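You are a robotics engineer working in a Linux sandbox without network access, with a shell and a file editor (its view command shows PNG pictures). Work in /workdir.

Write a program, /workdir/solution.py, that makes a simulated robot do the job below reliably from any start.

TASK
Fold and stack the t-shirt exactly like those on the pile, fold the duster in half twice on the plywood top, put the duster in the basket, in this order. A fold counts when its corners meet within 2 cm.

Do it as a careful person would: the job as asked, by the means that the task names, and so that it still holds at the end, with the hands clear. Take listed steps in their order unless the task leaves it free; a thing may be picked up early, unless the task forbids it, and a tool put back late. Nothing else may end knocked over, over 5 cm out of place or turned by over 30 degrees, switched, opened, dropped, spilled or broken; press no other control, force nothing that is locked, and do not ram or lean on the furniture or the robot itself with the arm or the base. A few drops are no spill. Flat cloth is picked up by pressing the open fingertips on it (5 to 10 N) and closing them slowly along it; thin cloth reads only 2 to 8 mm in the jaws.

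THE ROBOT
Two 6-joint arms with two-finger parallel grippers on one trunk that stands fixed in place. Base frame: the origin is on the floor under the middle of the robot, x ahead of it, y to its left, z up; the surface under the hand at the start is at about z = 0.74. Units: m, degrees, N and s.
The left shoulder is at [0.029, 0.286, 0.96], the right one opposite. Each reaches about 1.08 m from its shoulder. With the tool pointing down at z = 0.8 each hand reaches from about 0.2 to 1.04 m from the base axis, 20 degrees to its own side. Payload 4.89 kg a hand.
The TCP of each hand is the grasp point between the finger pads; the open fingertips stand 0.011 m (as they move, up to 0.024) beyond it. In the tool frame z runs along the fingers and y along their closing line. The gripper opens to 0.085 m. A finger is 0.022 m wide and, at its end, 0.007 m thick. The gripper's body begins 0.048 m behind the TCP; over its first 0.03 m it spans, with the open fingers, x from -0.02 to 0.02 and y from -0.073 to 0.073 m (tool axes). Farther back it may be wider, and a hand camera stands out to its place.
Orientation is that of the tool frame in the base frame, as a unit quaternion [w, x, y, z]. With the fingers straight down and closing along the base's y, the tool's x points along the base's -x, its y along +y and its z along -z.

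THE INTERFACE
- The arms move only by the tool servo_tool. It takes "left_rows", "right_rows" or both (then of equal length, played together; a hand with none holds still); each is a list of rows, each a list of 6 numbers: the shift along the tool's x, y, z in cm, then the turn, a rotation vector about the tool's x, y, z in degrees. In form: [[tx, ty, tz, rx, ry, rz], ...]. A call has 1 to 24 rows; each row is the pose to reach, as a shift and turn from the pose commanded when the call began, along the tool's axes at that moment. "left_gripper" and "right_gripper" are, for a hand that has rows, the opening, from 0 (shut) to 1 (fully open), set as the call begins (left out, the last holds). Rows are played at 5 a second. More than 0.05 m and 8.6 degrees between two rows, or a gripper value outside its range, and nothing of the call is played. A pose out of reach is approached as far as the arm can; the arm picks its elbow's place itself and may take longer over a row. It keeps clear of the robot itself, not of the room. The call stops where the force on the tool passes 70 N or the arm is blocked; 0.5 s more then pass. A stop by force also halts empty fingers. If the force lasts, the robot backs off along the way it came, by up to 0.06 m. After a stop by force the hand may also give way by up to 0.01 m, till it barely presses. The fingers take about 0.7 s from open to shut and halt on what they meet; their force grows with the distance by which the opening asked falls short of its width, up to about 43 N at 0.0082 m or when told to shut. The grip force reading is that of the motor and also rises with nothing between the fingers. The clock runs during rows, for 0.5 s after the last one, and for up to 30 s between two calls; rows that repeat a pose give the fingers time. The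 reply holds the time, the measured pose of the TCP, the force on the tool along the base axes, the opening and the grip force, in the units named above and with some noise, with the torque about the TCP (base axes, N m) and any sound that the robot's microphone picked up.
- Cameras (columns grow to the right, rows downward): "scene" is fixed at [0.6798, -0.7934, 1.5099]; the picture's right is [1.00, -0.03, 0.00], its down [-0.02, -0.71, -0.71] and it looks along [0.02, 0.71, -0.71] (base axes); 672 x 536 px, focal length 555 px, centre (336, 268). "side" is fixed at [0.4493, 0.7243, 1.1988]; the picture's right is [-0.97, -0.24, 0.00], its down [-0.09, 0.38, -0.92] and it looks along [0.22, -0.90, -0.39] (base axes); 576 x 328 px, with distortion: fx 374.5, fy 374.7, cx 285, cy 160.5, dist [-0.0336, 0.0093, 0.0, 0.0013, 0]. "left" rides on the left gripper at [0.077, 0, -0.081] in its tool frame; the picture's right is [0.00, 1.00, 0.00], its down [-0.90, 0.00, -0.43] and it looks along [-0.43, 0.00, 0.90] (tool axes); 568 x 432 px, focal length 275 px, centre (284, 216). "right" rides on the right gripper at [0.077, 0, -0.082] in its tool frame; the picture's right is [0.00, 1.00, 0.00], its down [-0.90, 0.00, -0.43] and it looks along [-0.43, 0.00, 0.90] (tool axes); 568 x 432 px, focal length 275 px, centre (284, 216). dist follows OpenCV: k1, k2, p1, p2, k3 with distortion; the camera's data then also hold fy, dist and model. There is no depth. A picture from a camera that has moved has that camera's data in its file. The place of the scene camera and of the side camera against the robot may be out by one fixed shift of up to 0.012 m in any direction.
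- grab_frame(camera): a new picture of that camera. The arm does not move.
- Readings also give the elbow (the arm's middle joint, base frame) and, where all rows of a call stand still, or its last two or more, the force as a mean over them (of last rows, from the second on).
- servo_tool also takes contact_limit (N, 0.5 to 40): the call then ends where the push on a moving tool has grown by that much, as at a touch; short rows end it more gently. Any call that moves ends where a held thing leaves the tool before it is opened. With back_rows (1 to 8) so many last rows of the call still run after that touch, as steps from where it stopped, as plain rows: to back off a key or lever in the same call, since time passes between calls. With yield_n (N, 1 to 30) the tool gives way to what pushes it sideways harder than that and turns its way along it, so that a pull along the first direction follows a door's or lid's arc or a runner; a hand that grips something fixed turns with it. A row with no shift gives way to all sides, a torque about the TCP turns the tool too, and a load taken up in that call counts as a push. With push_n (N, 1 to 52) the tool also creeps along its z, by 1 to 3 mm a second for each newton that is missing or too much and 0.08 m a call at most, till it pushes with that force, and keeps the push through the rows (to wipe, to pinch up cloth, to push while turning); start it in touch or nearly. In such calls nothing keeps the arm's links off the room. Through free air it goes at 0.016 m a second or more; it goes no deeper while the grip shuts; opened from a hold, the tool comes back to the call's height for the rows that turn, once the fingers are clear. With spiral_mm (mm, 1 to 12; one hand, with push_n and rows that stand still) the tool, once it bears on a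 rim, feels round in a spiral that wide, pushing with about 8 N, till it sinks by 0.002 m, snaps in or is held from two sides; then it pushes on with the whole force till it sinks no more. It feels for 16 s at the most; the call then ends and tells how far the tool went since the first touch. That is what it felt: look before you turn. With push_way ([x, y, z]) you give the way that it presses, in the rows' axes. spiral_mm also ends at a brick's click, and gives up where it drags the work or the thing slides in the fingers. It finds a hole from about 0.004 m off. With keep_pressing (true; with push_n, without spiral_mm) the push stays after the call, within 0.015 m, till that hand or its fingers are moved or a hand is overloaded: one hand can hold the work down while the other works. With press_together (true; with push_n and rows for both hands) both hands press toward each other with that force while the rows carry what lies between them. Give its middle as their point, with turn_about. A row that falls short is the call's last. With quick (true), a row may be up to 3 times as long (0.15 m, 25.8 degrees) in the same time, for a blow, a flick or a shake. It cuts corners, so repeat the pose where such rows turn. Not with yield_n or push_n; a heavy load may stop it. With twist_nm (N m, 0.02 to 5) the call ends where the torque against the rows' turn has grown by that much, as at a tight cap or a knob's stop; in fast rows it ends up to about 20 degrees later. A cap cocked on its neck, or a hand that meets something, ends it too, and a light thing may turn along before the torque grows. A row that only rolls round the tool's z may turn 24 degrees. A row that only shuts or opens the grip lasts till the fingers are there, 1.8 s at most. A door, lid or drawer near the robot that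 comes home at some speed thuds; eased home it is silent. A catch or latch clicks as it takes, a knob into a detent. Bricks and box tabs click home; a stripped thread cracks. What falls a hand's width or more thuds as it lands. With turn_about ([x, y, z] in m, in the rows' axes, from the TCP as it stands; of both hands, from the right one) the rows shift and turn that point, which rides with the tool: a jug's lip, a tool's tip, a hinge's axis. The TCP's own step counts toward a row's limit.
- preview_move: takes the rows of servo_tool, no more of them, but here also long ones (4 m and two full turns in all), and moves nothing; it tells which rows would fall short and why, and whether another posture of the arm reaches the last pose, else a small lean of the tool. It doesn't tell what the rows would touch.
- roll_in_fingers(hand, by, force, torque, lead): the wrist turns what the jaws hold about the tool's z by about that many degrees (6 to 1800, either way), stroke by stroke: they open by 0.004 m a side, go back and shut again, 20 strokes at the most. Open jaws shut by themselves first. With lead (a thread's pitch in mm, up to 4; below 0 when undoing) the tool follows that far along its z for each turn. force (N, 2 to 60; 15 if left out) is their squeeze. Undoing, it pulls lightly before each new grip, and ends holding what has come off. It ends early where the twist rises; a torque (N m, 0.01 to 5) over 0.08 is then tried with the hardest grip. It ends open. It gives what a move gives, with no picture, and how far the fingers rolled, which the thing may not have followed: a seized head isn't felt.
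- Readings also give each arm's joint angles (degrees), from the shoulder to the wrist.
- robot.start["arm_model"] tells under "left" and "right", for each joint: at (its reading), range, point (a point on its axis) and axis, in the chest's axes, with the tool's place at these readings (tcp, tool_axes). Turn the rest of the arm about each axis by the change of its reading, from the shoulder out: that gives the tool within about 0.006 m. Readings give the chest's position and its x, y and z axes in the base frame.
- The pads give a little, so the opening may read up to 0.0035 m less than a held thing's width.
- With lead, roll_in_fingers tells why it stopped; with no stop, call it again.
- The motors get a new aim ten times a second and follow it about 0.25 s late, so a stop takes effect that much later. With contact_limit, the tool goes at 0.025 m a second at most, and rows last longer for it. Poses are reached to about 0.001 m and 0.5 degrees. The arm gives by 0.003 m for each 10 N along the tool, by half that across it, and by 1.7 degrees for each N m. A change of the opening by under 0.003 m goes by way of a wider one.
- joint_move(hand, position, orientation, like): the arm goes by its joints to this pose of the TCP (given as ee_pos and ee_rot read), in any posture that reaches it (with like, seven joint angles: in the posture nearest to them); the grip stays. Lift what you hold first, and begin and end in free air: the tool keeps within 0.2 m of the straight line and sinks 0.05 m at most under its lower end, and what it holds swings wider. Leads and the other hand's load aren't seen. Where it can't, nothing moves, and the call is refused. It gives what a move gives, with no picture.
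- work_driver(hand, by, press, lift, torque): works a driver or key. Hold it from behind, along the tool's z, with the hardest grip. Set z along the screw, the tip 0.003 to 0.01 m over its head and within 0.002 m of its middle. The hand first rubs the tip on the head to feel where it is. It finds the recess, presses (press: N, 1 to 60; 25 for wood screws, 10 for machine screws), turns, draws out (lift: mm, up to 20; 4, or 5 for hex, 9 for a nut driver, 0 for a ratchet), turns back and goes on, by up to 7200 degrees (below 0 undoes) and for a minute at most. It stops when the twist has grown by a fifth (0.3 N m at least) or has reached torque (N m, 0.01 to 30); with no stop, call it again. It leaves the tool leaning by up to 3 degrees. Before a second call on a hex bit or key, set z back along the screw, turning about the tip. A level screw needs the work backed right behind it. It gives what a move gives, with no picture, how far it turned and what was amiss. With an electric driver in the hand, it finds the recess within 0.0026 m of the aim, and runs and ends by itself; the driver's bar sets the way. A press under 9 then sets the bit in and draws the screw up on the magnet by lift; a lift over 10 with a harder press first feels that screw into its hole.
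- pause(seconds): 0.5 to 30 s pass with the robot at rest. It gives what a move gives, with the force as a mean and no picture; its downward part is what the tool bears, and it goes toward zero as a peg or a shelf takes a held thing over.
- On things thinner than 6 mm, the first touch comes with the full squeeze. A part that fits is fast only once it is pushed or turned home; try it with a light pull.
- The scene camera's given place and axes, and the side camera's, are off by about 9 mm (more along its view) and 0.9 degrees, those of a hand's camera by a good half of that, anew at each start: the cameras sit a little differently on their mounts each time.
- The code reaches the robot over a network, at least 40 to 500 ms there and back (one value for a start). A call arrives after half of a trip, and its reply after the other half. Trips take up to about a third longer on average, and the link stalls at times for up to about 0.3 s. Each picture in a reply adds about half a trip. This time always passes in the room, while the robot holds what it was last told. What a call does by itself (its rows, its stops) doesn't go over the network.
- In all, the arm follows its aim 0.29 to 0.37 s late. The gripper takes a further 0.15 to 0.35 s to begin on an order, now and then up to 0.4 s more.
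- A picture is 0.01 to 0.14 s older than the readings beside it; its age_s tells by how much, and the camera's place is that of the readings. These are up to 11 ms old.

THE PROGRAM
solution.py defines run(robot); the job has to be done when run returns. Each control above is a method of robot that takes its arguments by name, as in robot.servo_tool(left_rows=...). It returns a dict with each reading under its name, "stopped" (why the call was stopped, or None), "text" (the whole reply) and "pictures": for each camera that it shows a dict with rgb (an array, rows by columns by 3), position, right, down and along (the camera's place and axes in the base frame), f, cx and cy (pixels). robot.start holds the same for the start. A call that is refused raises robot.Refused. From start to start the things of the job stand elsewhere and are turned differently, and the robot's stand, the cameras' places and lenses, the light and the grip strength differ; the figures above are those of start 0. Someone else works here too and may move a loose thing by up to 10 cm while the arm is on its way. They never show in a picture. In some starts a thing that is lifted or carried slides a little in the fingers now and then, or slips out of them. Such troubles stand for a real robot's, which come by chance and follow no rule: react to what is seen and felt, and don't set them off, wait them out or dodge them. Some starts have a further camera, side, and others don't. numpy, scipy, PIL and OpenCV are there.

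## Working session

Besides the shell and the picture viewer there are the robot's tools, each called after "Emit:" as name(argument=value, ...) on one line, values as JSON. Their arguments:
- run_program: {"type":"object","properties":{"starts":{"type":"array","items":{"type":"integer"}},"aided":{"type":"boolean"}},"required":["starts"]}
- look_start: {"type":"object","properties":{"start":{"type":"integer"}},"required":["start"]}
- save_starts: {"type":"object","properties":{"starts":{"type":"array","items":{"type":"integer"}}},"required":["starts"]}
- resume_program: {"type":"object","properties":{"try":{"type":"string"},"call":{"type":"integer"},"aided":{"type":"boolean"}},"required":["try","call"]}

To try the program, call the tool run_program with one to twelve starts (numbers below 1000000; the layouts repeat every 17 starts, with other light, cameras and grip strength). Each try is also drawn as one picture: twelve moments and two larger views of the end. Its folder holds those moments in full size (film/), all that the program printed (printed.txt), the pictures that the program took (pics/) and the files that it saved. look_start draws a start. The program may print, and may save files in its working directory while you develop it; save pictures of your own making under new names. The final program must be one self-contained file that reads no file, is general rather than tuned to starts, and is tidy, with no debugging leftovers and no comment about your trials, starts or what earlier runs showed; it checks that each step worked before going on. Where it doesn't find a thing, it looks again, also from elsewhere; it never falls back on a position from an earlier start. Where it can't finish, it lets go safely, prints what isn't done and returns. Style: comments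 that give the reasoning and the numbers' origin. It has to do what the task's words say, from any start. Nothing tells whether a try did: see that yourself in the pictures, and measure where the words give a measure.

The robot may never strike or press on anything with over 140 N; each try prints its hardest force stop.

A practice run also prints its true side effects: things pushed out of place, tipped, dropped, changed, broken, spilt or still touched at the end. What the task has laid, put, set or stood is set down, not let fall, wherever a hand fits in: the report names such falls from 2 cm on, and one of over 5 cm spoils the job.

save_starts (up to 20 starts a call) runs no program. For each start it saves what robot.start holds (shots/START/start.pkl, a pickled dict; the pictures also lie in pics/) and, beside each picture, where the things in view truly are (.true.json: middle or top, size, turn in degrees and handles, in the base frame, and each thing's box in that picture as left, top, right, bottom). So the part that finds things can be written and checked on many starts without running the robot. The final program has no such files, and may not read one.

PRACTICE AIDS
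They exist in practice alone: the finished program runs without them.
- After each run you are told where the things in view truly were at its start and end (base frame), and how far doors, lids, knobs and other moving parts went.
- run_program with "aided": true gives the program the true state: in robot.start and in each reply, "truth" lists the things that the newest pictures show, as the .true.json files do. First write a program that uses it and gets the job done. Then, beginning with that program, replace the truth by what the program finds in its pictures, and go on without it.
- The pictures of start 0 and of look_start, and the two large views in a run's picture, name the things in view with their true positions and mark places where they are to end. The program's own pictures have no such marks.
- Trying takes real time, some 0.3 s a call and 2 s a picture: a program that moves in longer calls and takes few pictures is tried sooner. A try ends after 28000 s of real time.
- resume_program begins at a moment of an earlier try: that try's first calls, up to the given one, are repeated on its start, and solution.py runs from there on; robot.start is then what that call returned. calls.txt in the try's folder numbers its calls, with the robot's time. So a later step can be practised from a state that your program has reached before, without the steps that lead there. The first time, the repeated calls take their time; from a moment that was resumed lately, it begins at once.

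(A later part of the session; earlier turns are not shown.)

View /workdir/tmp/m0.png

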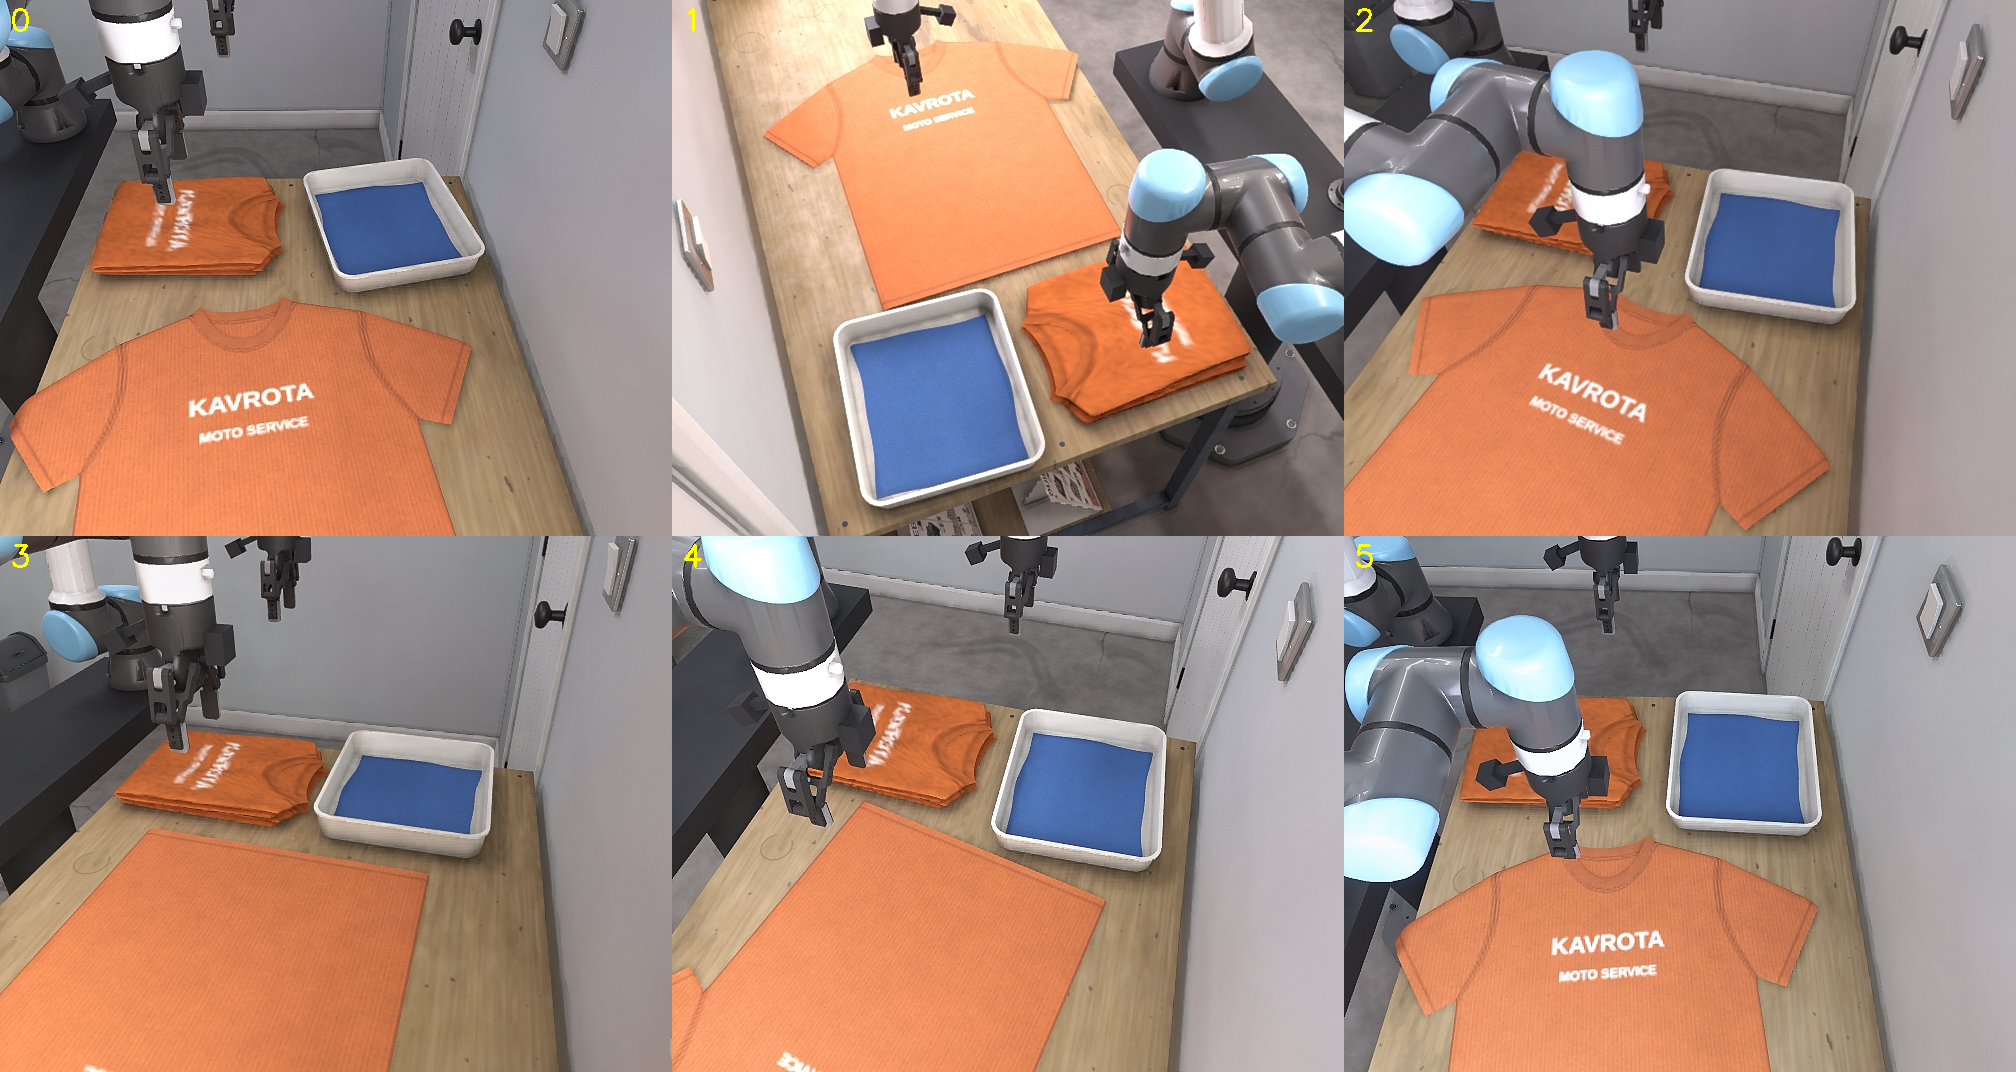

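View /workdir/tmp/m1.png

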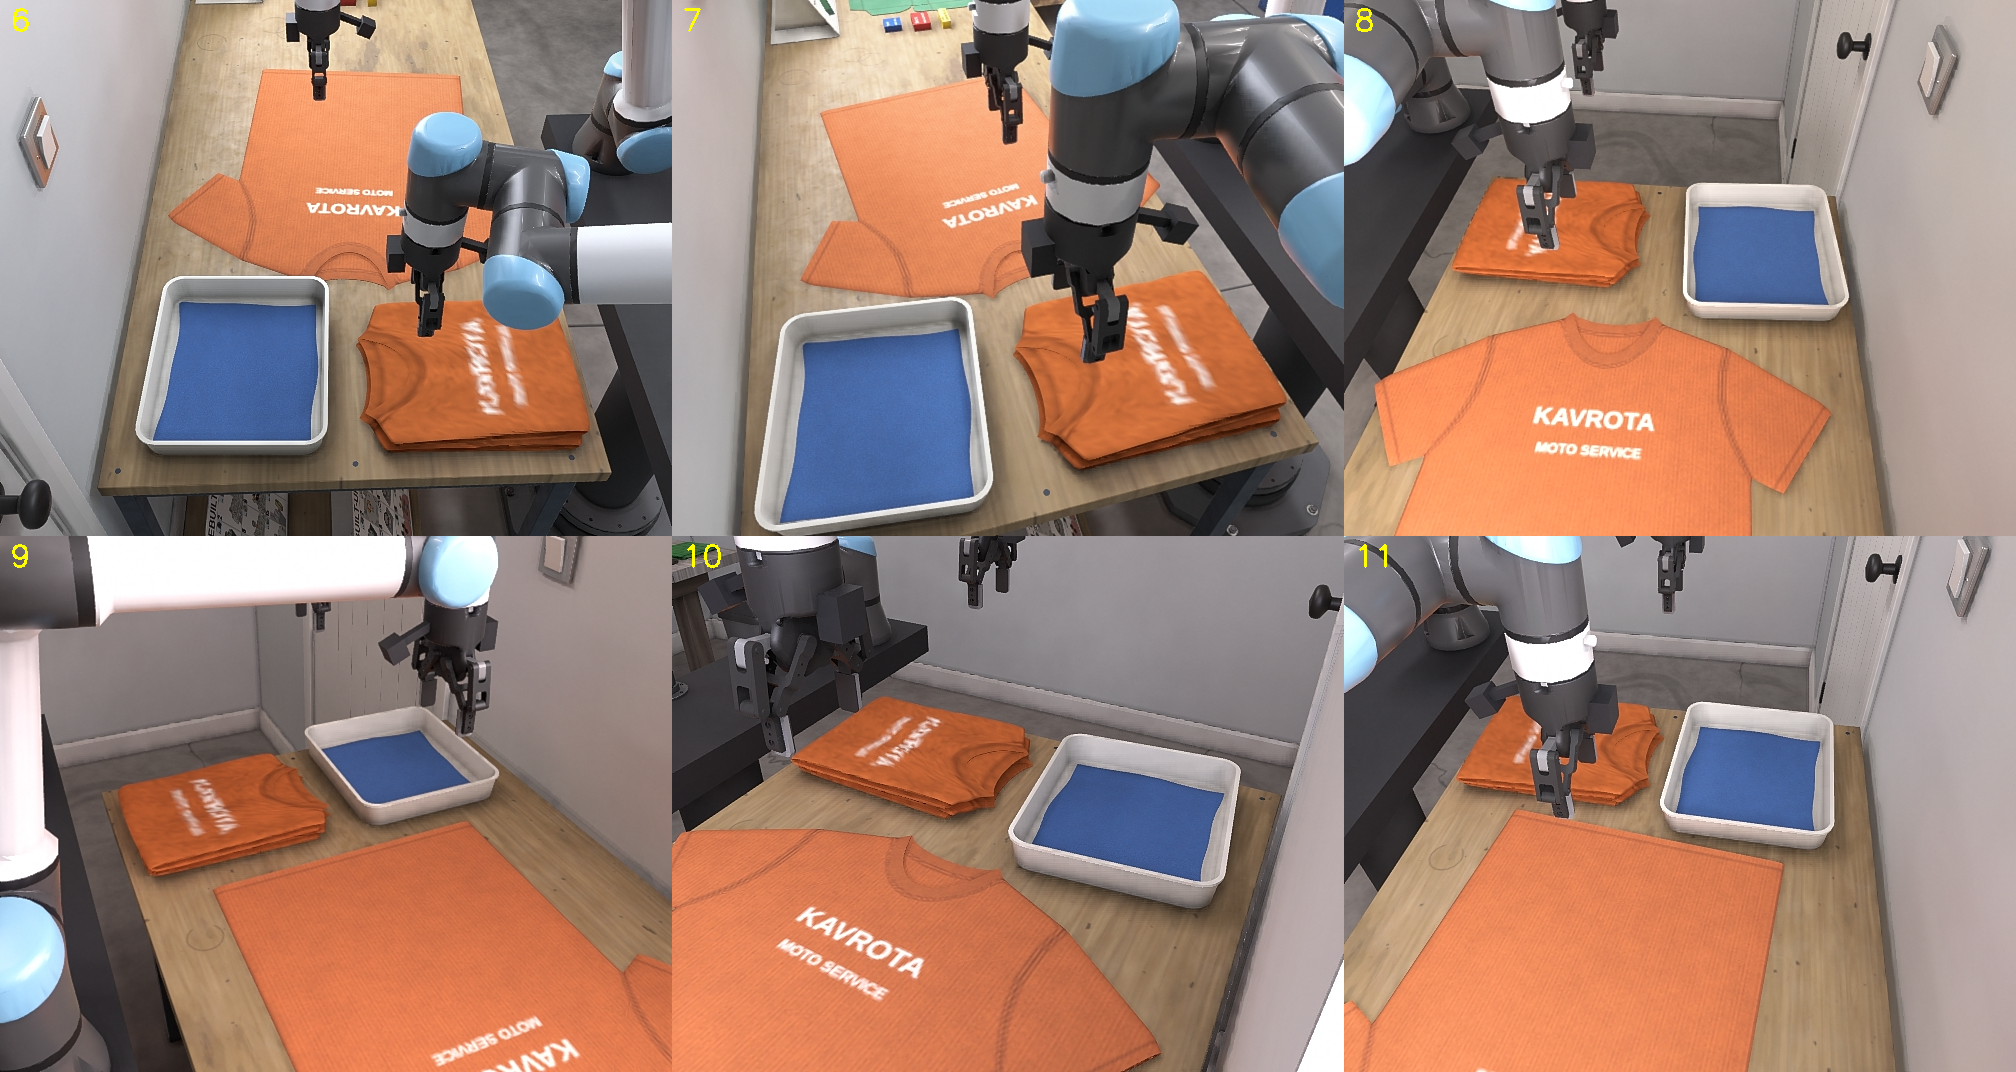

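View /workdir/tmp/m2.png

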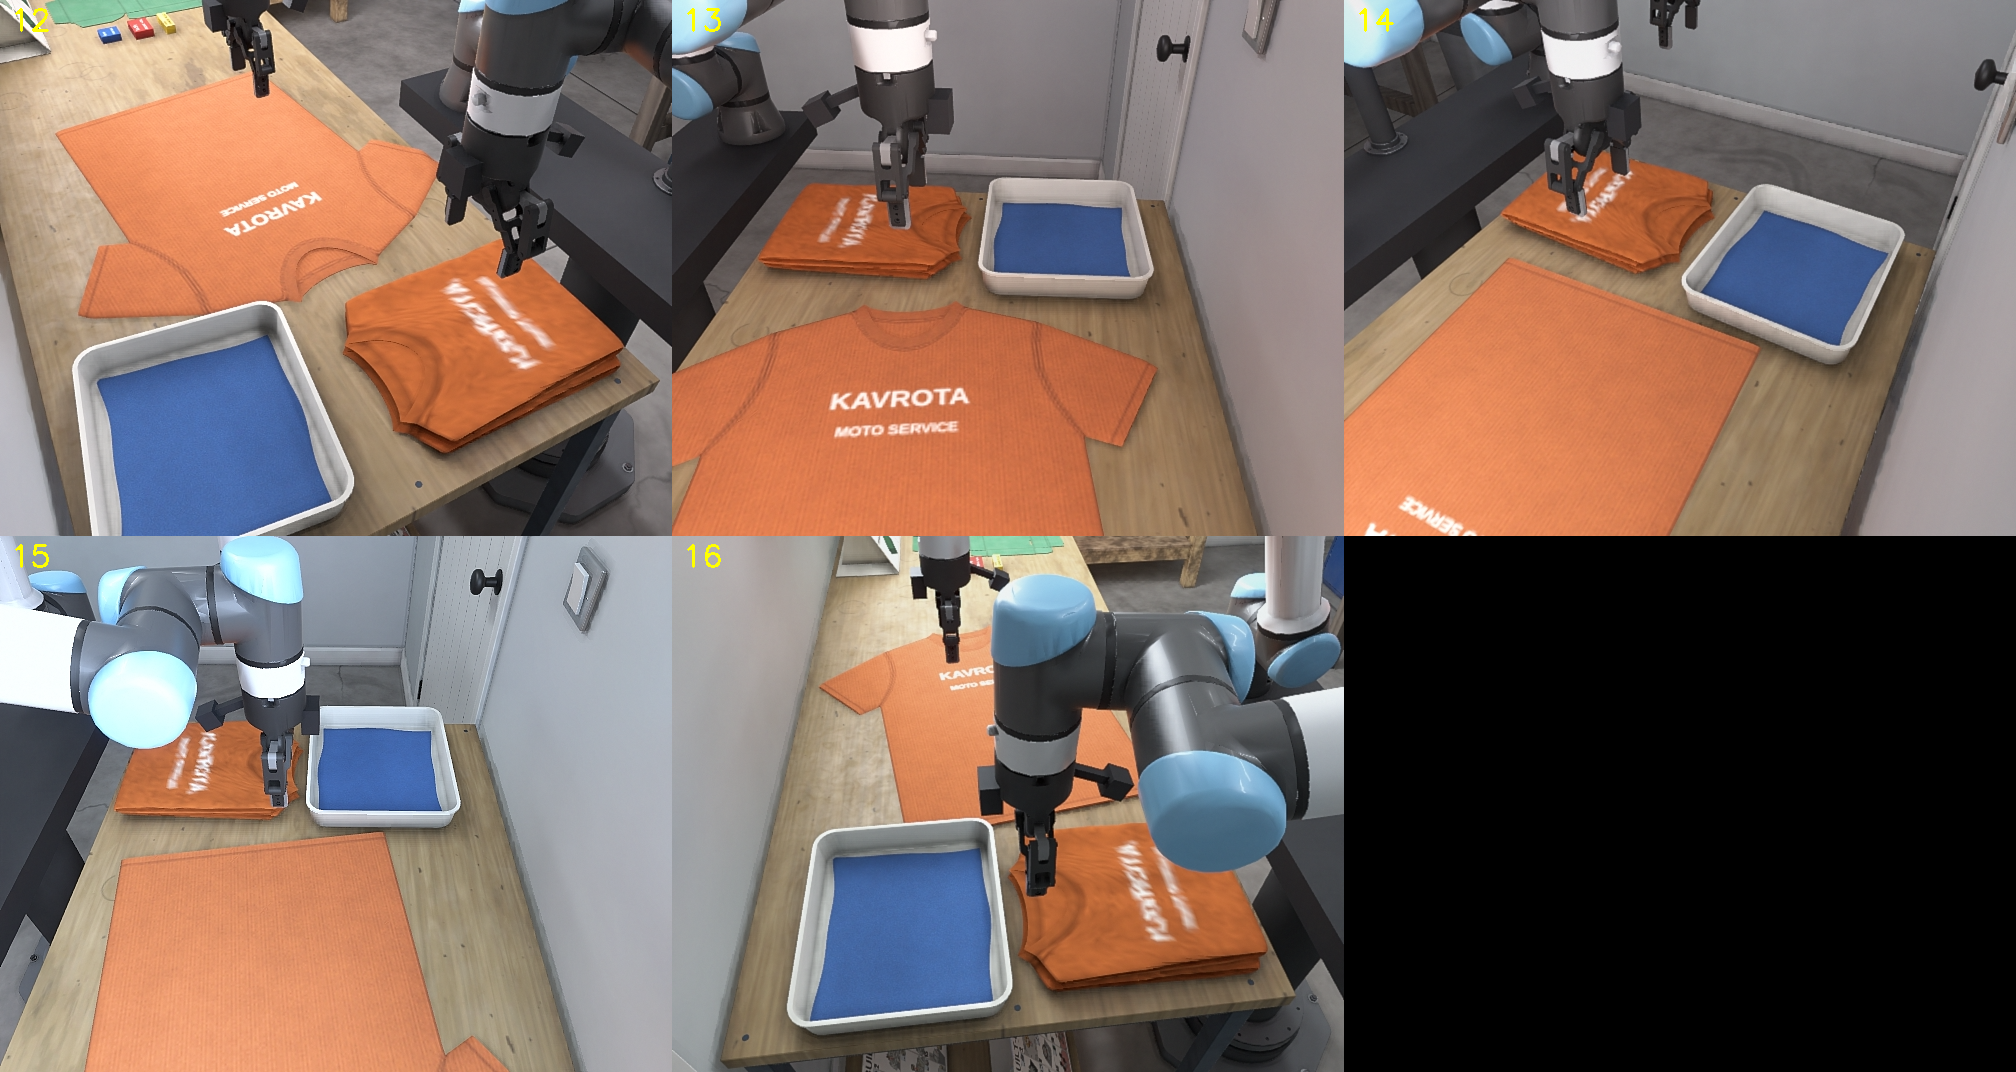

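```bash
cd /workdir; python3 -c "
import pickle,json,glob,numpy as np
for s in range(17):
    d=pickle.load(open(f'shots/{s}/start.pkl','rb'))
    T={}
    for f in glob.glob(f'shots/{s}/pics/*.true.json'):
        for t in json.load(open(f))['things']:
            T[(t['name'],str(t.get('centre',t.get('top'))))]=t
    print('==',s,d['left_ee_pos'],d['right_ee_pos'],d['left_ee_rot'],d['right_ee_rot'],d['chest position'],d['chest axes'][0],list(d['pictures']),d['pictures']['scene']['position'], [round(p['f']) for p in d['pictures'].values()])
    for t in T.values():
        print('   ',{k:v for k,v in t.items() if k not in('box','tilt')})
"
```

```text
== 0 [0.5335, 0.1726, 1.1093] [0.5077, -0.2372, 1.1191] [0.0, 0.0, 1.0, 0.0] [0.0, 0.0, 1.0, 0.0] [-0.0, -0.0001, 0.9601] [1.0, 0.0, 0.0] ['scene', 'right', 'left', 'side'] [ 0.6798 -0.7934  1.5099] [555, 275, 275, 374]
    {'name': 'orange t-shirt', 'centre': [0.593, -0.445, 0.742], 'corners': [[0.211, -0.317, 0.733], [0.399, -0.844, 0.742], [0.892, -0.773, 0.742], [0.936, -0.22, 0.742]], 'top_z': 0.746}
    {'name': 'duster', 'centre': [0.831, 0.082, 0.745], 'corners': [[0.684, 0.202, 0.745], [0.738, -0.082, 0.745], [0.988, -0.04, 0.745], [0.934, 0.244, 0.746]], 'top_z': 0.746}
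    {'name': 'plywood top', 'top': [0.63, -0.675, 0.74], 'size': [1.89, 0.79], 'yaw': -90.0}
    {'name': 'wash basket', 'top': [0.832, 0.081, 0.744], 'size': [0.314, 0.274], 'yaw': -79.0}
    {'name': 'folded orange t-shirt', 'centre': [0.434, 0.091, 0.769], 'size': [0.286, 0.372, 0.02], 'yaw': -89.0, 'foot_top_z': [0.76, 0.779]}
    {'name': 'folded orange t-shirt', 'centre': [0.451, 0.096, 0.749], 'size': [0.286, 0.372, 0.02], 'yaw': -91.0, 'foot_top_z': [0.736, 0.762]}
== 1 [0.5221, 0.204, 1.0404] [0.6821, -0.3784, 1.0436] [0.0, 0.0, 1.0, 0.0] [0.0, -0.001, 1.0, -0.001] [-0.0001, 0.0002, 0.9599] [1.0, 0.0004, 0.0] ['scene', 'right', 'left', 'side'] [0.8552 0.619  1.9328] [736, 275, 275, 410]
    {'name': 'orange t-shirt', 'centre': [0.595, -0.475, 0.742], 'corners': [[0.346, -0.108, 0.742], [0.223, -0.648, 0.741], [0.967, -0.647, 0.742], [0.844, -0.108, 0.742]], 'top_z': 0.746}
    {'name': 'duster', 'centre': [0.802, 0.101, 0.745], 'corners': [[0.668, -0.033, 0.745], [0.92, -0.059, 0.745], [0.944, 0.229, 0.746], [0.691, 0.255, 0.745]], 'top_z': 0.746}
    {'name': 'plywood top', 'top': [0.63, -0.675, 0.74], 'size': [1.89, 0.79], 'yaw': -90.0}
    {'name': 'wash basket', 'top': [0.802, 0.099, 0.744], 'size': [0.314, 0.274], 'yaw': -94.0}
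    {'name': 'folded orange t-shirt', 'centre': [0.433, 0.091, 0.769], 'size': [0.286, 0.372, 0.02], 'yaw': -89.0, 'foot_top_z': [0.76, 0.779]}
    {'name': 'folded orange t-shirt', 'centre': [0.451, 0.096, 0.749], 'size': [0.286, 0.372, 0.02], 'yaw': -91.0, 'foot_top_z': [0.736, 0.762]}
    {'name': 'basket', 'centre': [0.802, 0.099, 0.767], 'size': [0.33, 0.29, 0.055], 'yaw': -94.0, 'foot_top_z': [0.74, 0.795]}
== 2 [0.5554, 0.2293, 1.0664] [0.685, -0.3164, 1.0196] [0.0, -0.001, 1.0, 0.0] [0.0, 0.0, 1.0, 0.0] [-0.0, -0.0001, 0.96] [1.0, 0.0004, 0.0] ['scene', 'right', 'left', 'side'] [ 0.8696 -0.7095  1.5753] [570, 275, 275, 393]
    {'name': 'orange t-shirt', 'centre': [0.598, -0.445, 0.742], 'corners': [[0.293, -0.767, 0.742], [0.784, -0.847, 0.742], [0.993, -0.334, 0.742], [0.259, -0.215, 0.742]], 'top_z': 0.746}
    {'name': 'duster', 'centre': [0.845, 0.065, 0.745], 'corners': [[0.713, 0.202, 0.745], [0.732, -0.087, 0.745], [0.986, -0.076, 0.745], [0.967, 0.213, 0.746]], 'top_z': 0.746}
    {'name': 'plywood top', 'top': [0.63, -0.675, 0.74], 'size': [1.89, 0.79], 'yaw': -90.0}
    {'name': 'wash basket', 'top': [0.846, 0.064, 0.744], 'size': [0.314, 0.274], 'yaw': -86.0}
    {'name': 'folded orange t-shirt', 'centre': [0.433, 0.091, 0.769], 'size': [0.286, 0.372, 0.02], 'yaw': -89.0, 'foot_top_z': [0.76, 0.779]}
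    {'name': 'folded orange t-shirt', 'centre': [0.451, 0.096, 0.749], 'size': [0.286, 0.372, 0.02], 'yaw': -91.0, 'foot_top_z': [0.736, 0.762]}
== 3 [0.527, 0.1911, 1.0633] [0.5639, -0.2685, 1.0462] [0.0, 0.0, 1.0, 0.0] [0.0, 0.0, 1.0, 0.0] [0.0001, -0.0002, 0.9601] [1.0, 0.0, 0.0] ['scene', 'right', 'left', 'side'] [ 0.8676 -0.8488  1.3578] [592, 275, 275, 365]
    {'name': 'orange t-shirt', 'centre': [0.595, -0.475, 0.742], 'corners': [[0.218, -0.638, 0.741], [0.951, -0.667, 0.741], [0.853, -0.115, 0.742], [0.356, -0.101, 0.742]], 'top_z': 0.746}
    {'name': 'duster', 'centre': [0.792, 0.105, 0.745], 'corners': [[0.666, -0.037, 0.745], [0.92, -0.048, 0.745], [0.926, 0.241, 0.746], [0.672, 0.252, 0.745]], 'top_z': 0.746}
    {'name': 'plywood top', 'top': [0.63, -0.675, 0.74], 'size': [1.89, 0.79], 'yaw': -90.0}
    {'name': 'wash basket', 'top': [0.792, 0.103, 0.744], 'size': [0.314, 0.274], 'yaw': -91.0}
    {'name': 'folded orange t-shirt', 'centre': [0.434, 0.091, 0.769], 'size': [0.286, 0.372, 0.02], 'yaw': -89.0, 'foot_top_z': [0.76, 0.779]}
    {'name': 'folded orange t-shirt', 'centre': [0.451, 0.096, 0.749], 'size': [0.286, 0.372, 0.02], 'yaw': -91.0, 'foot_top_z': [0.736, 0.762]}
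    {'name': 'basket', 'centre': [0.792, 0.103, 0.767], 'size': [0.33, 0.29, 0.055], 'yaw': -91.0, 'foot_top_z': [0.74, 0.795]}
== 4 [0.6558, 0.2013, 1.0269] [0.5686, -0.3069, 1.1004] [0.0, 0.0, 1.0, 0.0] [0.0, 0.0, 1.0, 0.0] [0.0001, -0.0, 0.96] [1.0, 0.0004, 0.0] ['scene', 'right', 'left', 'side'] [ 0.8649 -0.6707  1.5915] [570, 275, 275, 427]
    {'name': 'orange t-shirt', 'centre': [0.592, -0.475, 0.742], 'corners': [[0.208, -0.587, 0.728], [0.926, -0.713, 0.742], [0.904, -0.159, 0.742], [0.415, -0.068, 0.742]], 'top_z': 0.746}
    {'name': 'duster', 'centre': [0.818, 0.065, 0.745], 'corners': [[0.689, 0.204, 0.745], [0.703, -0.085, 0.745], [0.957, -0.078, 0.745], [0.943, 0.212, 0.746]], 'top_z': 0.746}
    {'name': 'plywood top', 'top': [0.63, -0.675, 0.74], 'size': [1.89, 0.79], 'yaw': -90.0}
    {'name': 'wash basket', 'top': [0.819, 0.064, 0.744], 'size': [0.314, 0.274], 'yaw': -87.0}
    {'name': 'basket', 'centre': [0.819, 0.064, 0.767], 'size': [0.33, 0.29, 0.055], 'yaw': -87.0, 'foot_top_z': [0.74, 0.795]}
    {'name': 'folded orange t-shirt', 'centre': [0.433, 0.091, 0.769], 'size': [0.286, 0.372, 0.02], 'yaw': -89.0, 'foot_top_z': [0.76, 0.779]}
    {'name': 'folded orange t-shirt', 'centre': [0.451, 0.096, 0.749], 'size': [0.286, 0.372, 0.02], 'yaw': -91.0, 'foot_top_z': [0.736, 0.762]}
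== 5 [0.5697, 0.1774, 1.0493] [0.5644, -0.2581, 1.0508] [0.0, 0.0, 1.0, 0.0] [0.0, 0.0, 1.0, 0.0] [0.0002, -0.0001, 0.9601] [1.0, 0.0, 0.0] ['scene', 'right', 'left', 'side'] [ 0.7059 -0.6288  1.6548] [528, 275, 275, 381]
    {'name': 'orange t-shirt', 'centre': [0.594, -0.445, 0.742], 'corners': [[0.215, -0.301, 0.738], [0.383, -0.835, 0.742], [0.878, -0.785, 0.742], [0.946, -0.235, 0.742]], 'top_z': 0.746}
    {'name': 'duster', 'centre': [0.826, 0.069, 0.745], 'corners': [[0.697, -0.069, 0.745], [0.95, -0.087, 0.745], [0.964, 0.202, 0.746], [0.711, 0.22, 0.745]], 'top_z': 0.746}
    {'name': 'plywood top', 'top': [0.63, -0.675, 0.74], 'size': [1.89, 0.79], 'yaw': -90.0}
    {'name': 'wash basket', 'top': [0.827, 0.068, 0.744], 'size': [0.314, 0.274], 'yaw': -92.0}
    {'name': 'folded orange t-shirt', 'centre': [0.434, 0.091, 0.769], 'size': [0.286, 0.372, 0.02], 'yaw': -89.0, 'foot_top_z': [0.76, 0.779]}
    {'name': 'folded orange t-shirt', 'centre': [0.451, 0.096, 0.749], 'size': [0.286, 0.372, 0.02], 'yaw': -91.0, 'foot_top_z': [0.736, 0.762]}
    {'name': 'basket', 'centre': [0.827, 0.068, 0.767], 'size': [0.33, 0.29, 0.055], 'yaw': -92.0, 'foot_top_z': [0.74, 0.795]}
== 6 [0.5392, 0.1526, 1.0249] [0.6724, -0.3355, 1.0542] [0.0, -0.001, 1.0, 0.0] [0.0, 0.0, 1.0, 0.0] [0.0001, -0.0001, 0.9599] [1.0, 0.0004, 0.0] ['scene', 'right', 'left', 'side'] [0.6818 0.7712 1.8202] [736, 275, 275, 386]
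    {'name': 'orange t-shirt', 'centre': [0.597, -0.445, 0.742], 'corners': [[0.317, -0.789, 0.742], [0.812, -0.832, 0.742], [0.982, -0.305, 0.742], [0.241, -0.24, 0.742]], 'top_z': 0.746}
    {'name': 'duster', 'centre': [0.816, 0.069, 0.745], 'corners': [[0.688, -0.07, 0.745], [0.941, -0.086, 0.745], [0.953, 0.204, 0.746], [0.7, 0.219, 0.745]], 'top_z': 0.746}
    {'name': 'plywood top', 'top': [0.63, -0.675, 0.74], 'size': [1.89, 0.79], 'yaw': -90.0}
    {'name': 'wash basket', 'top': [0.817, 0.068, 0.744], 'size': [0.314, 0.274], 'yaw': -92.0}
    {'name': 'folded orange t-shirt', 'centre': [0.433, 0.091, 0.769], 'size': [0.286, 0.372, 0.02], 'yaw': -89.0, 'foot_top_z': [0.76, 0.779]}
    {'name': 'folded orange t-shirt', 'centre': [0.451, 0.096, 0.749], 'size': [0.286, 0.372, 0.02], 'yaw': -91.0, 'foot_top_z': [0.736, 0.762]}
    {'name': 'basket', 'centre': [0.817, 0.068, 0.767], 'size': [0.33, 0.29, 0.055], 'yaw': -92.0, 'foot_top_z': [0.74, 0.795]}
== 7 [0.6056, 0.2185, 1.0843] [0.5759, -0.2065, 1.0294] [0.0, 0.0, 1.0, 0.0] [0.0, 0.0, 1.0, 0.0] [0.0001, -0.0, 0.9599] [1.0, 0.0, 0.0] ['scene', 'right', 'left', 'side'] [0.7651 0.5576 1.5442] [595, 275, 275, 395]
    {'name': 'orange t-shirt', 'centre': [0.593, -0.445, 0.742], 'corners': [[0.211, -0.318, 0.734], [0.399, -0.843, 0.742], [0.892, -0.773, 0.742], [0.936, -0.22, 0.742]], 'top_z': 0.746}
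    {'name': 'duster', 'centre': [0.831, 0.078, 0.745], 'corners': [[0.693, -0.051, 0.745], [0.944, -0.086, 0.745], [0.978, 0.202, 0.746], [0.727, 0.237, 0.745]], 'top_z': 0.746}
    {'name': 'plywood top', 'top': [0.63, -0.675, 0.74], 'size': [1.89, 0.79], 'yaw': -90.0}
    {'name': 'wash basket', 'top': [0.832, 0.077, 0.744], 'size': [0.314, 0.274], 'yaw': -96.0}
    {'name': 'folded orange t-shirt', 'centre': [0.434, 0.091, 0.769], 'size': [0.286, 0.372, 0.02], 'yaw': -89.0, 'foot_top_z': [0.76, 0.779]}
    {'name': 'folded orange t-shirt', 'centre': [0.451, 0.096, 0.749], 'size': [0.286, 0.372, 0.02], 'yaw': -91.0, 'foot_top_z': [0.736, 0.762]}
    {'name': 'basket', 'centre': [0.832, 0.077, 0.767], 'size': [0.33, 0.29, 0.055], 'yaw': -96.0, 'foot_top_z': [0.74, 0.795]}
== 8 [0.5164, 0.2177, 1.0368] [0.574, -0.2386, 1.1106] [0.0, 0.0, 1.0, 0.0] [0.0, 0.0, 1.0, 0.0] [-0.0001, -0.0, 0.96] [1.0, 0.0, 0.0] ['scene', 'right', 'left', 'side'] [ 0.7683 -0.7302  1.5769] [554, 275, 275, 372]
    {'name': 'orange t-shirt', 'centre': [0.595, -0.445, 0.742], 'corners': [[0.229, -0.271, 0.741], [0.354, -0.818, 0.742], [0.852, -0.806, 0.742], [0.963, -0.263, 0.742]], 'top_z': 0.746}
    {'name': 'duster', 'centre': [0.852, 0.065, 0.745], 'corners': [[0.722, 0.204, 0.745], [0.737, -0.086, 0.745], [0.991, -0.077, 0.745], [0.976, 0.212, 0.746]], 'top_z': 0.746}
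    {'name': 'plywood top', 'top': [0.63, -0.675, 0.74], 'size': [1.89, 0.79], 'yaw': -90.0}
    {'name': 'wash basket', 'top': [0.853, 0.064, 0.744], 'size': [0.314, 0.274], 'yaw': -86.0}
    {'name': 'folded orange t-shirt', 'centre': [0.434, 0.091, 0.769], 'size': [0.286, 0.372, 0.02], 'yaw': -89.0, 'foot_top_z': [0.76, 0.779]}
    {'name': 'folded orange t-shirt', 'centre': [0.451, 0.096, 0.749], 'size': [0.286, 0.372, 0.02], 'yaw': -91.0, 'foot_top_z': [0.736, 0.762]}
== 9 [0.6693, 0.2379, 1.0488] [0.6313, -0.3154, 1.1106] [0.0, 0.0, 1.0, 0.0] [0.0, 0.0, 1.0, 0.0] [0.0002, 0.0001, 0.9599] [1.0, 0.0004, 0.0] ['scene', 'right', 'left', 'side'] [ 0.15   -1.0269  1.5516] [736, 275, 275, 406]
    {'name': 'orange t-shirt', 'centre': [0.595, -0.475, 0.742], 'corners': [[0.349, -0.106, 0.742], [0.222, -0.646, 0.741], [0.966, -0.65, 0.742], [0.846, -0.109, 0.742]], 'top_z': 0.746}
    {'name': 'duster', 'centre': [0.803, 0.105, 0.745], 'corners': [[0.677, -0.037, 0.745], [0.931, -0.048, 0.745], [0.938, 0.241, 0.746], [0.684, 0.253, 0.745]], 'top_z': 0.746}
    {'name': 'plywood top', 'top': [0.63, -0.675, 0.74], 'size': [1.89, 0.79], 'yaw': -90.0}
    {'name': 'wash basket', 'top': [0.804, 0.103, 0.744], 'size': [0.314, 0.274], 'yaw': -91.0}
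    {'name': 'basket', 'centre': [0.804, 0.103, 0.767], 'size': [0.33, 0.29, 0.055], 'yaw': -91.0, 'foot_top_z': [0.74, 0.795]}
    {'name': 'folded orange t-shirt', 'centre': [0.433, 0.091, 0.769], 'size': [0.286, 0.372, 0.02], 'yaw': -89.0, 'foot_top_z': [0.76, 0.779]}
    {'name': 'folded orange t-shirt', 'centre': [0.451, 0.096, 0.749], 'size': [0.286, 0.372, 0.02], 'yaw': -91.0, 'foot_top_z': [0.736, 0.762]}
== 10 [0.5361, 0.1637, 1.0375] [0.6483, -0.3756, 1.0893] [0.0, -0.001, 1.0, 0.0] [0.0, -0.001, 1.0, -0.001] [0.0, -0.0001, 0.96] [1.0, 0.0004, 0.0] ['scene', 'right', 'left', 'side'] [ 1.0231 -0.8036  1.3788] [679, 275, 275, 381]
    {'name': 'orange t-shirt', 'centre': [0.596, -0.445, 0.742], 'corners': [[0.323, -0.794, 0.742], [0.82, -0.828, 0.742], [0.979, -0.297, 0.742], [0.237, -0.247, 0.742]], 'top_z': 0.746}
    {'name': 'duster', 'centre': [0.827, 0.072, 0.745], 'corners': [[0.69, 0.204, 0.745], [0.72, -0.084, 0.745], [0.973, -0.064, 0.745], [0.943, 0.225, 0.746]], 'top_z': 0.746}
    {'name': 'plywood top', 'top': [0.63, -0.675, 0.74], 'size': [1.89, 0.79], 'yaw': -90.0}
    {'name': 'wash basket', 'top': [0.828, 0.071, 0.744], 'size': [0.314, 0.274], 'yaw': -84.0}
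    {'name': 'folded orange t-shirt', 'centre': [0.433, 0.091, 0.769], 'size': [0.286, 0.372, 0.02], 'yaw': -89.0, 'foot_top_z': [0.76, 0.779]}
    {'name': 'folded orange t-shirt', 'centre': [0.451, 0.096, 0.749], 'size': [0.286, 0.372, 0.02], 'yaw': -91.0, 'foot_top_z': [0.736, 0.762]}
    {'name': 'basket', 'centre': [0.828, 0.071, 0.767], 'size': [0.33, 0.29, 0.055], 'yaw': -84.0, 'foot_top_z': [0.74, 0.795]}
== 11 [0.6332, 0.2172, 1.032] [0.6131, -0.3122, 1.0584] [0.0, 0.0, 1.0, 0.0] [0.0, 0.0, 1.0, 0.0] [0.0001, -0.0, 0.96] [1.0, 0.0004, 0.0] ['scene', 'right', 'left', 'side'] [ 0.8025 -0.7631  1.5035] [565, 275, 275, 433]
    {'name': 'orange t-shirt', 'centre': [0.594, -0.475, 0.742], 'corners': [[0.215, -0.618, 0.738], [0.945, -0.686, 0.742], [0.879, -0.136, 0.742], [0.385, -0.083, 0.742]], 'top_z': 0.746}
    {'name': 'duster', 'centre': [0.807, 0.066, 0.745], 'corners': [[0.68, -0.074, 0.745], [0.934, -0.088, 0.745], [0.943, 0.202, 0.746], [0.689, 0.215, 0.745]], 'top_z': 0.746}
    {'name': 'plywood top', 'top': [0.63, -0.675, 0.74], 'size': [1.89, 0.79], 'yaw': -90.0}
    {'name': 'wash basket', 'top': [0.808, 0.065, 0.744], 'size': [0.314, 0.274], 'yaw': -91.0}
    {'name': 'folded orange t-shirt', 'centre': [0.433, 0.091, 0.769], 'size': [0.286, 0.372, 0.02], 'yaw': -89.0, 'foot_top_z': [0.76, 0.779]}
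    {'name': 'basket', 'centre': [0.808, 0.065, 0.767], 'size': [0.33, 0.29, 0.055], 'yaw': -91.0, 'foot_top_z': [0.74, 0.795]}
    {'name': 'folded orange t-shirt', 'centre': [0.451, 0.096, 0.749], 'size': [0.286, 0.372, 0.02], 'yaw': -91.0, 'foot_top_z': [0.736, 0.762]}
== 12 [0.5356, 0.1648, 1.0541] [0.6056, -0.3071, 1.0344] [0.0, 0.0, 1.0, 0.0] [0.0, 0.0, 1.0, 0.0] [0.0001, -0.0001, 0.96] [1.0, 0.0, 0.0] ['scene', 'right', 'left', 'side'] [0.9022 0.5529 1.5268] [642, 275, 275, 433]
    {'name': 'orange t-shirt', 'centre': [0.593, -0.445, 0.742], 'corners': [[0.213, -0.308, 0.736], [0.391, -0.84, 0.742], [0.885, -0.779, 0.742], [0.941, -0.228, 0.742]], 'top_z': 0.746}
    {'name': 'duster', 'centre': [0.843, 0.066, 0.745], 'corners': [[0.704, -0.062, 0.745], [0.955, -0.099, 0.745], [0.991, 0.189, 0.746], [0.74, 0.225, 0.745]], 'top_z': 0.746}
    {'name': 'plywood top', 'top': [0.63, -0.675, 0.74], 'size': [1.89, 0.79], 'yaw': -90.0}
    {'name': 'wash basket', 'top': [0.844, 0.065, 0.744], 'size': [0.314, 0.274], 'yaw': -97.0}
    {'name': 'folded orange t-shirt', 'centre': [0.434, 0.091, 0.769], 'size': [0.286, 0.372, 0.02], 'yaw': -89.0, 'foot_top_z': [0.76, 0.779]}
    {'name': 'folded orange t-shirt', 'centre': [0.451, 0.096, 0.749], 'size': [0.286, 0.372, 0.02], 'yaw': -91.0, 'foot_top_z': [0.736, 0.762]}
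    {'name': 'basket', 'centre': [0.844, 0.065, 0.767], 'size': [0.33, 0.29, 0.055], 'yaw': -97.0, 'foot_top_z': [0.74, 0.795]}
== 13 [0.5248, 0.197, 1.1026] [0.6134, -0.2966, 1.0603] [0.0, 0.0, 1.0, 0.0] [0.0, 0.0, 1.0, 0.0] [-0.0001, 0.0002, 0.96] [1.0, 0.0, 0.0] ['scene', 'right', 'left', 'side'] [ 0.7602 -0.8525  1.3922] [585, 275, 275, 391]
    {'name': 'orange t-shirt', 'centre': [0.593, -0.445, 0.742], 'corners': [[0.212, -0.314, 0.734], [0.396, -0.842, 0.742], [0.889, -0.775, 0.742], [0.938, -0.223, 0.742]], 'top_z': 0.746}
    {'name': 'duster', 'centre': [0.804, 0.083, 0.745], 'corners': [[0.679, 0.226, 0.745], [0.684, -0.063, 0.745], [0.938, -0.065, 0.745], [0.933, 0.225, 0.746]], 'top_z': 0.746}
    {'name': 'plywood top', 'top': [0.63, -0.675, 0.74], 'size': [1.89, 0.79], 'yaw': -90.0}
    {'name': 'wash basket', 'top': [0.805, 0.082, 0.744], 'size': [0.314, 0.274], 'yaw': -89.0}
    {'name': 'folded orange t-shirt', 'centre': [0.434, 0.091, 0.769], 'size': [0.286, 0.372, 0.02], 'yaw': -89.0, 'foot_top_z': [0.76, 0.779]}
    {'name': 'folded orange t-shirt', 'centre': [0.451, 0.096, 0.749], 'size': [0.286, 0.372, 0.02], 'yaw': -91.0, 'foot_top_z': [0.736, 0.762]}
== 14 [0.5252, 0.1957, 1.0879] [0.6448, -0.226, 1.0812] [0.0, 0.0, 1.0, 0.0] [0.0, 0.0, 1.0, 0.0] [-0.0001, -0.0, 0.9599] [1.0, 0.0, 0.0] ['scene', 'right', 'left', 'side'] [ 1.002  -0.6967  1.5055] [608, 275, 275, 433]
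    {'name': 'orange t-shirt', 'centre': [0.596, -0.475, 0.742], 'corners': [[0.332, -0.118, 0.742], [0.231, -0.663, 0.742], [0.974, -0.633, 0.742], [0.829, -0.098, 0.742]], 'top_z': 0.746}
    {'name': 'duster', 'centre': [0.817, 0.082, 0.745], 'corners': [[0.689, -0.058, 0.745], [0.943, -0.072, 0.745], [0.953, 0.217, 0.746], [0.699, 0.231, 0.745]], 'top_z': 0.746}
    {'name': 'plywood top', 'top': [0.63, -0.675, 0.74], 'size': [1.89, 0.79], 'yaw': -90.0}
    {'name': 'wash basket', 'top': [0.818, 0.081, 0.744], 'size': [0.314, 0.274], 'yaw': -91.0}
    {'name': 'folded orange t-shirt', 'centre': [0.434, 0.091, 0.769], 'size': [0.286, 0.372, 0.02], 'yaw': -89.0, 'foot_top_z': [0.76, 0.779]}
    {'name': 'folded orange t-shirt', 'centre': [0.451, 0.096, 0.749], 'size': [0.286, 0.372, 0.02], 'yaw': -91.0, 'foot_top_z': [0.736, 0.762]}
== 15 [0.5348, 0.1678, 1.0323] [0.6196, -0.2185, 1.0287] [0.0, 0.0, 1.0, 0.0] [0.0, 0.0, 1.0, 0.0] [0.0, 0.0001, 0.9599] [1.0, 0.0, 0.0] ['scene', 'right', 'left', 'side'] [ 0.7017 -0.7438  1.5356] [520, 275, 275, 409]
    {'name': 'orange t-shirt', 'centre': [0.597, -0.475, 0.742], 'corners': [[0.297, -0.148, 0.742], [0.255, -0.701, 0.742], [0.991, -0.591, 0.742], [0.789, -0.075, 0.742]], 'top_z': 0.746}
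    {'name': 'duster', 'centre': [0.784, 0.098, 0.745], 'corners': [[0.663, 0.245, 0.745], [0.66, -0.045, 0.745], [0.914, -0.053, 0.745], [0.917, 0.237, 0.746]], 'top_z': 0.746}
    {'name': 'plywood top', 'top': [0.63, -0.675, 0.74], 'size': [1.89, 0.79], 'yaw': -90.0}
    {'name': 'wash basket', 'top': [0.785, 0.097, 0.744], 'size': [0.314, 0.274], 'yaw': -90.0}
    {'name': 'folded orange t-shirt', 'centre': [0.434, 0.091, 0.769], 'size': [0.286, 0.372, 0.02], 'yaw': -89.0, 'foot_top_z': [0.76, 0.779]}
    {'name': 'folded orange t-shirt', 'centre': [0.451, 0.096, 0.749], 'size': [0.286, 0.372, 0.02], 'yaw': -91.0, 'foot_top_z': [0.736, 0.762]}
    {'name': 'basket', 'centre': [0.785, 0.097, 0.767], 'size': [0.33, 0.29, 0.055], 'yaw': -90.0, 'foot_top_z': [0.74, 0.795]}
== 16 [0.6143, 0.2023, 1.0294] [0.681, -0.2607, 1.0245] [0.0, 0.0, 1.0, 0.0] [0.0, 0.0, 1.0, 0.0] [-0.0002, -0.0, 0.9598] [1.0, 0.0, 0.0] ['scene', 'right', 'left', 'side'] [0.6905 0.5722 1.5096] [568, 275, 275, 369]
    {'name': 'orange t-shirt', 'centre': [0.597, -0.475, 0.742], 'corners': [[0.295, -0.151, 0.742], [0.257, -0.704, 0.742], [0.992, -0.588, 0.742], [0.786, -0.074, 0.742]], 'top_z': 0.746}
    {'name': 'duster', 'centre': [0.784, 0.098, 0.745], 'corners': [[0.663, 0.245, 0.745], [0.66, -0.045, 0.745], [0.914, -0.053, 0.745], [0.917, 0.237, 0.746]], 'top_z': 0.746}
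    {'name': 'plywood top', 'top': [0.63, -0.675, 0.74], 'size': [1.89, 0.79], 'yaw': -90.0}
    {'name': 'wash basket', 'top': [0.785, 0.097, 0.744], 'size': [0.314, 0.274], 'yaw': -90.0}
    {'name': 'folded orange t-shirt', 'centre': [0.434, 0.091, 0.769], 'size': [0.286, 0.372, 0.02], 'yaw': -89.0, 'foot_top_z': [0.76, 0.779]}
    {'name': 'basket', 'centre': [0.785, 0.097, 0.767], 'size': [0.33, 0.29, 0.055], 'yaw': -90.0, 'foot_top_z': [0.74, 0.795]}
    {'name': 'folded orange t-shirt', 'centre': [0.451, 0.096, 0.749], 'size': [0.286, 0.372, 0.02], 'yaw': -91.0, 'foot_top_z': [0.736, 0.762]}
```

Emit:
look_start(start=1)

```text
t: 0.0
left_ee_pos: [0.5221, 0.204, 1.0404]
left_ee_rot: [0.0, 0.0, 1.0, 0.0]
left_ft_force: [-0.3, 0.0, -1.8]
left_wrist_torque: [0.0, 0.0, -0.02]
left_opening: 0.0853
left_grasp_force: 0.1
left_joint angles: [9.8, 1.9, 0.0, 103.3, 105.1, 90.0, 9.8]
left_elbow: [0.0729, 0.409, 1.3845]
right_ee_pos: [0.6821, -0.3784, 1.0436]
right_ee_rot: [0.0, -0.001, 1.0, -0.001]
right_ft_force: [-0.4, 0.5, -0.3]
right_wrist_torque: [0.02, 0.01, 0.04]
right_opening: 0.085
right_grasp_force: 0.1
right_joint angles: [-8.6, 17.1, 0.0, 84.8, 101.9, 90.1, -8.6]
right_elbow: [0.1836, -0.4324, 1.3676]
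chest position: [-0.0001, 0.0002, 0.9599]
chest axes: [[1.0, 0.0004, 0.0], [-0.0004, 1.0, 0.0], [0.0, 0.0, 1.0]]
pictures: runs/002_start1/pics/000_scene.png, runs/002_start1/pics/000_right.png, runs/002_start1/pics/000_left.png, runs/002_start1/pics/000_side.png
```

```bash
cd /workdir; python3 -c "
import cv2,numpy as np
ims=[cv2.imread(f'runs/002_start1/pics/000_{c}.png') for c in ('scene','right','left','side')]
ims=[cv2.copyMakeBorder(i,0,536-i.shape[0],0,672-i.shape[1],0) for i in ims]
cv2.imwrite('tmp/a.png',np.vstack([np.hstack(ims[:2]),np.hstack(ims[2:])]))
a=cv2.imread('shots/12/pics/000_scene.png')[220:480,320:672]
b=cv2.imread('shots/0/pics/000_side.png')[170:328,250:520]
c=cv2.imread('shots/10/pics/000_scene.png')[140:310,100:380]
d=cv2.imread('shots/7/pics/000_scene.png')[250:490,320:640]
r=lambda i:cv2.resize(i,(900,620),interpolation=cv2.INTER_CUBIC)
cv2.imwrite('tmp/b.png',np.vstack([np.hstack([r(a),r(b)]),np.hstack([r(c),r(d)])]))
"
```

```text
(no output)
```

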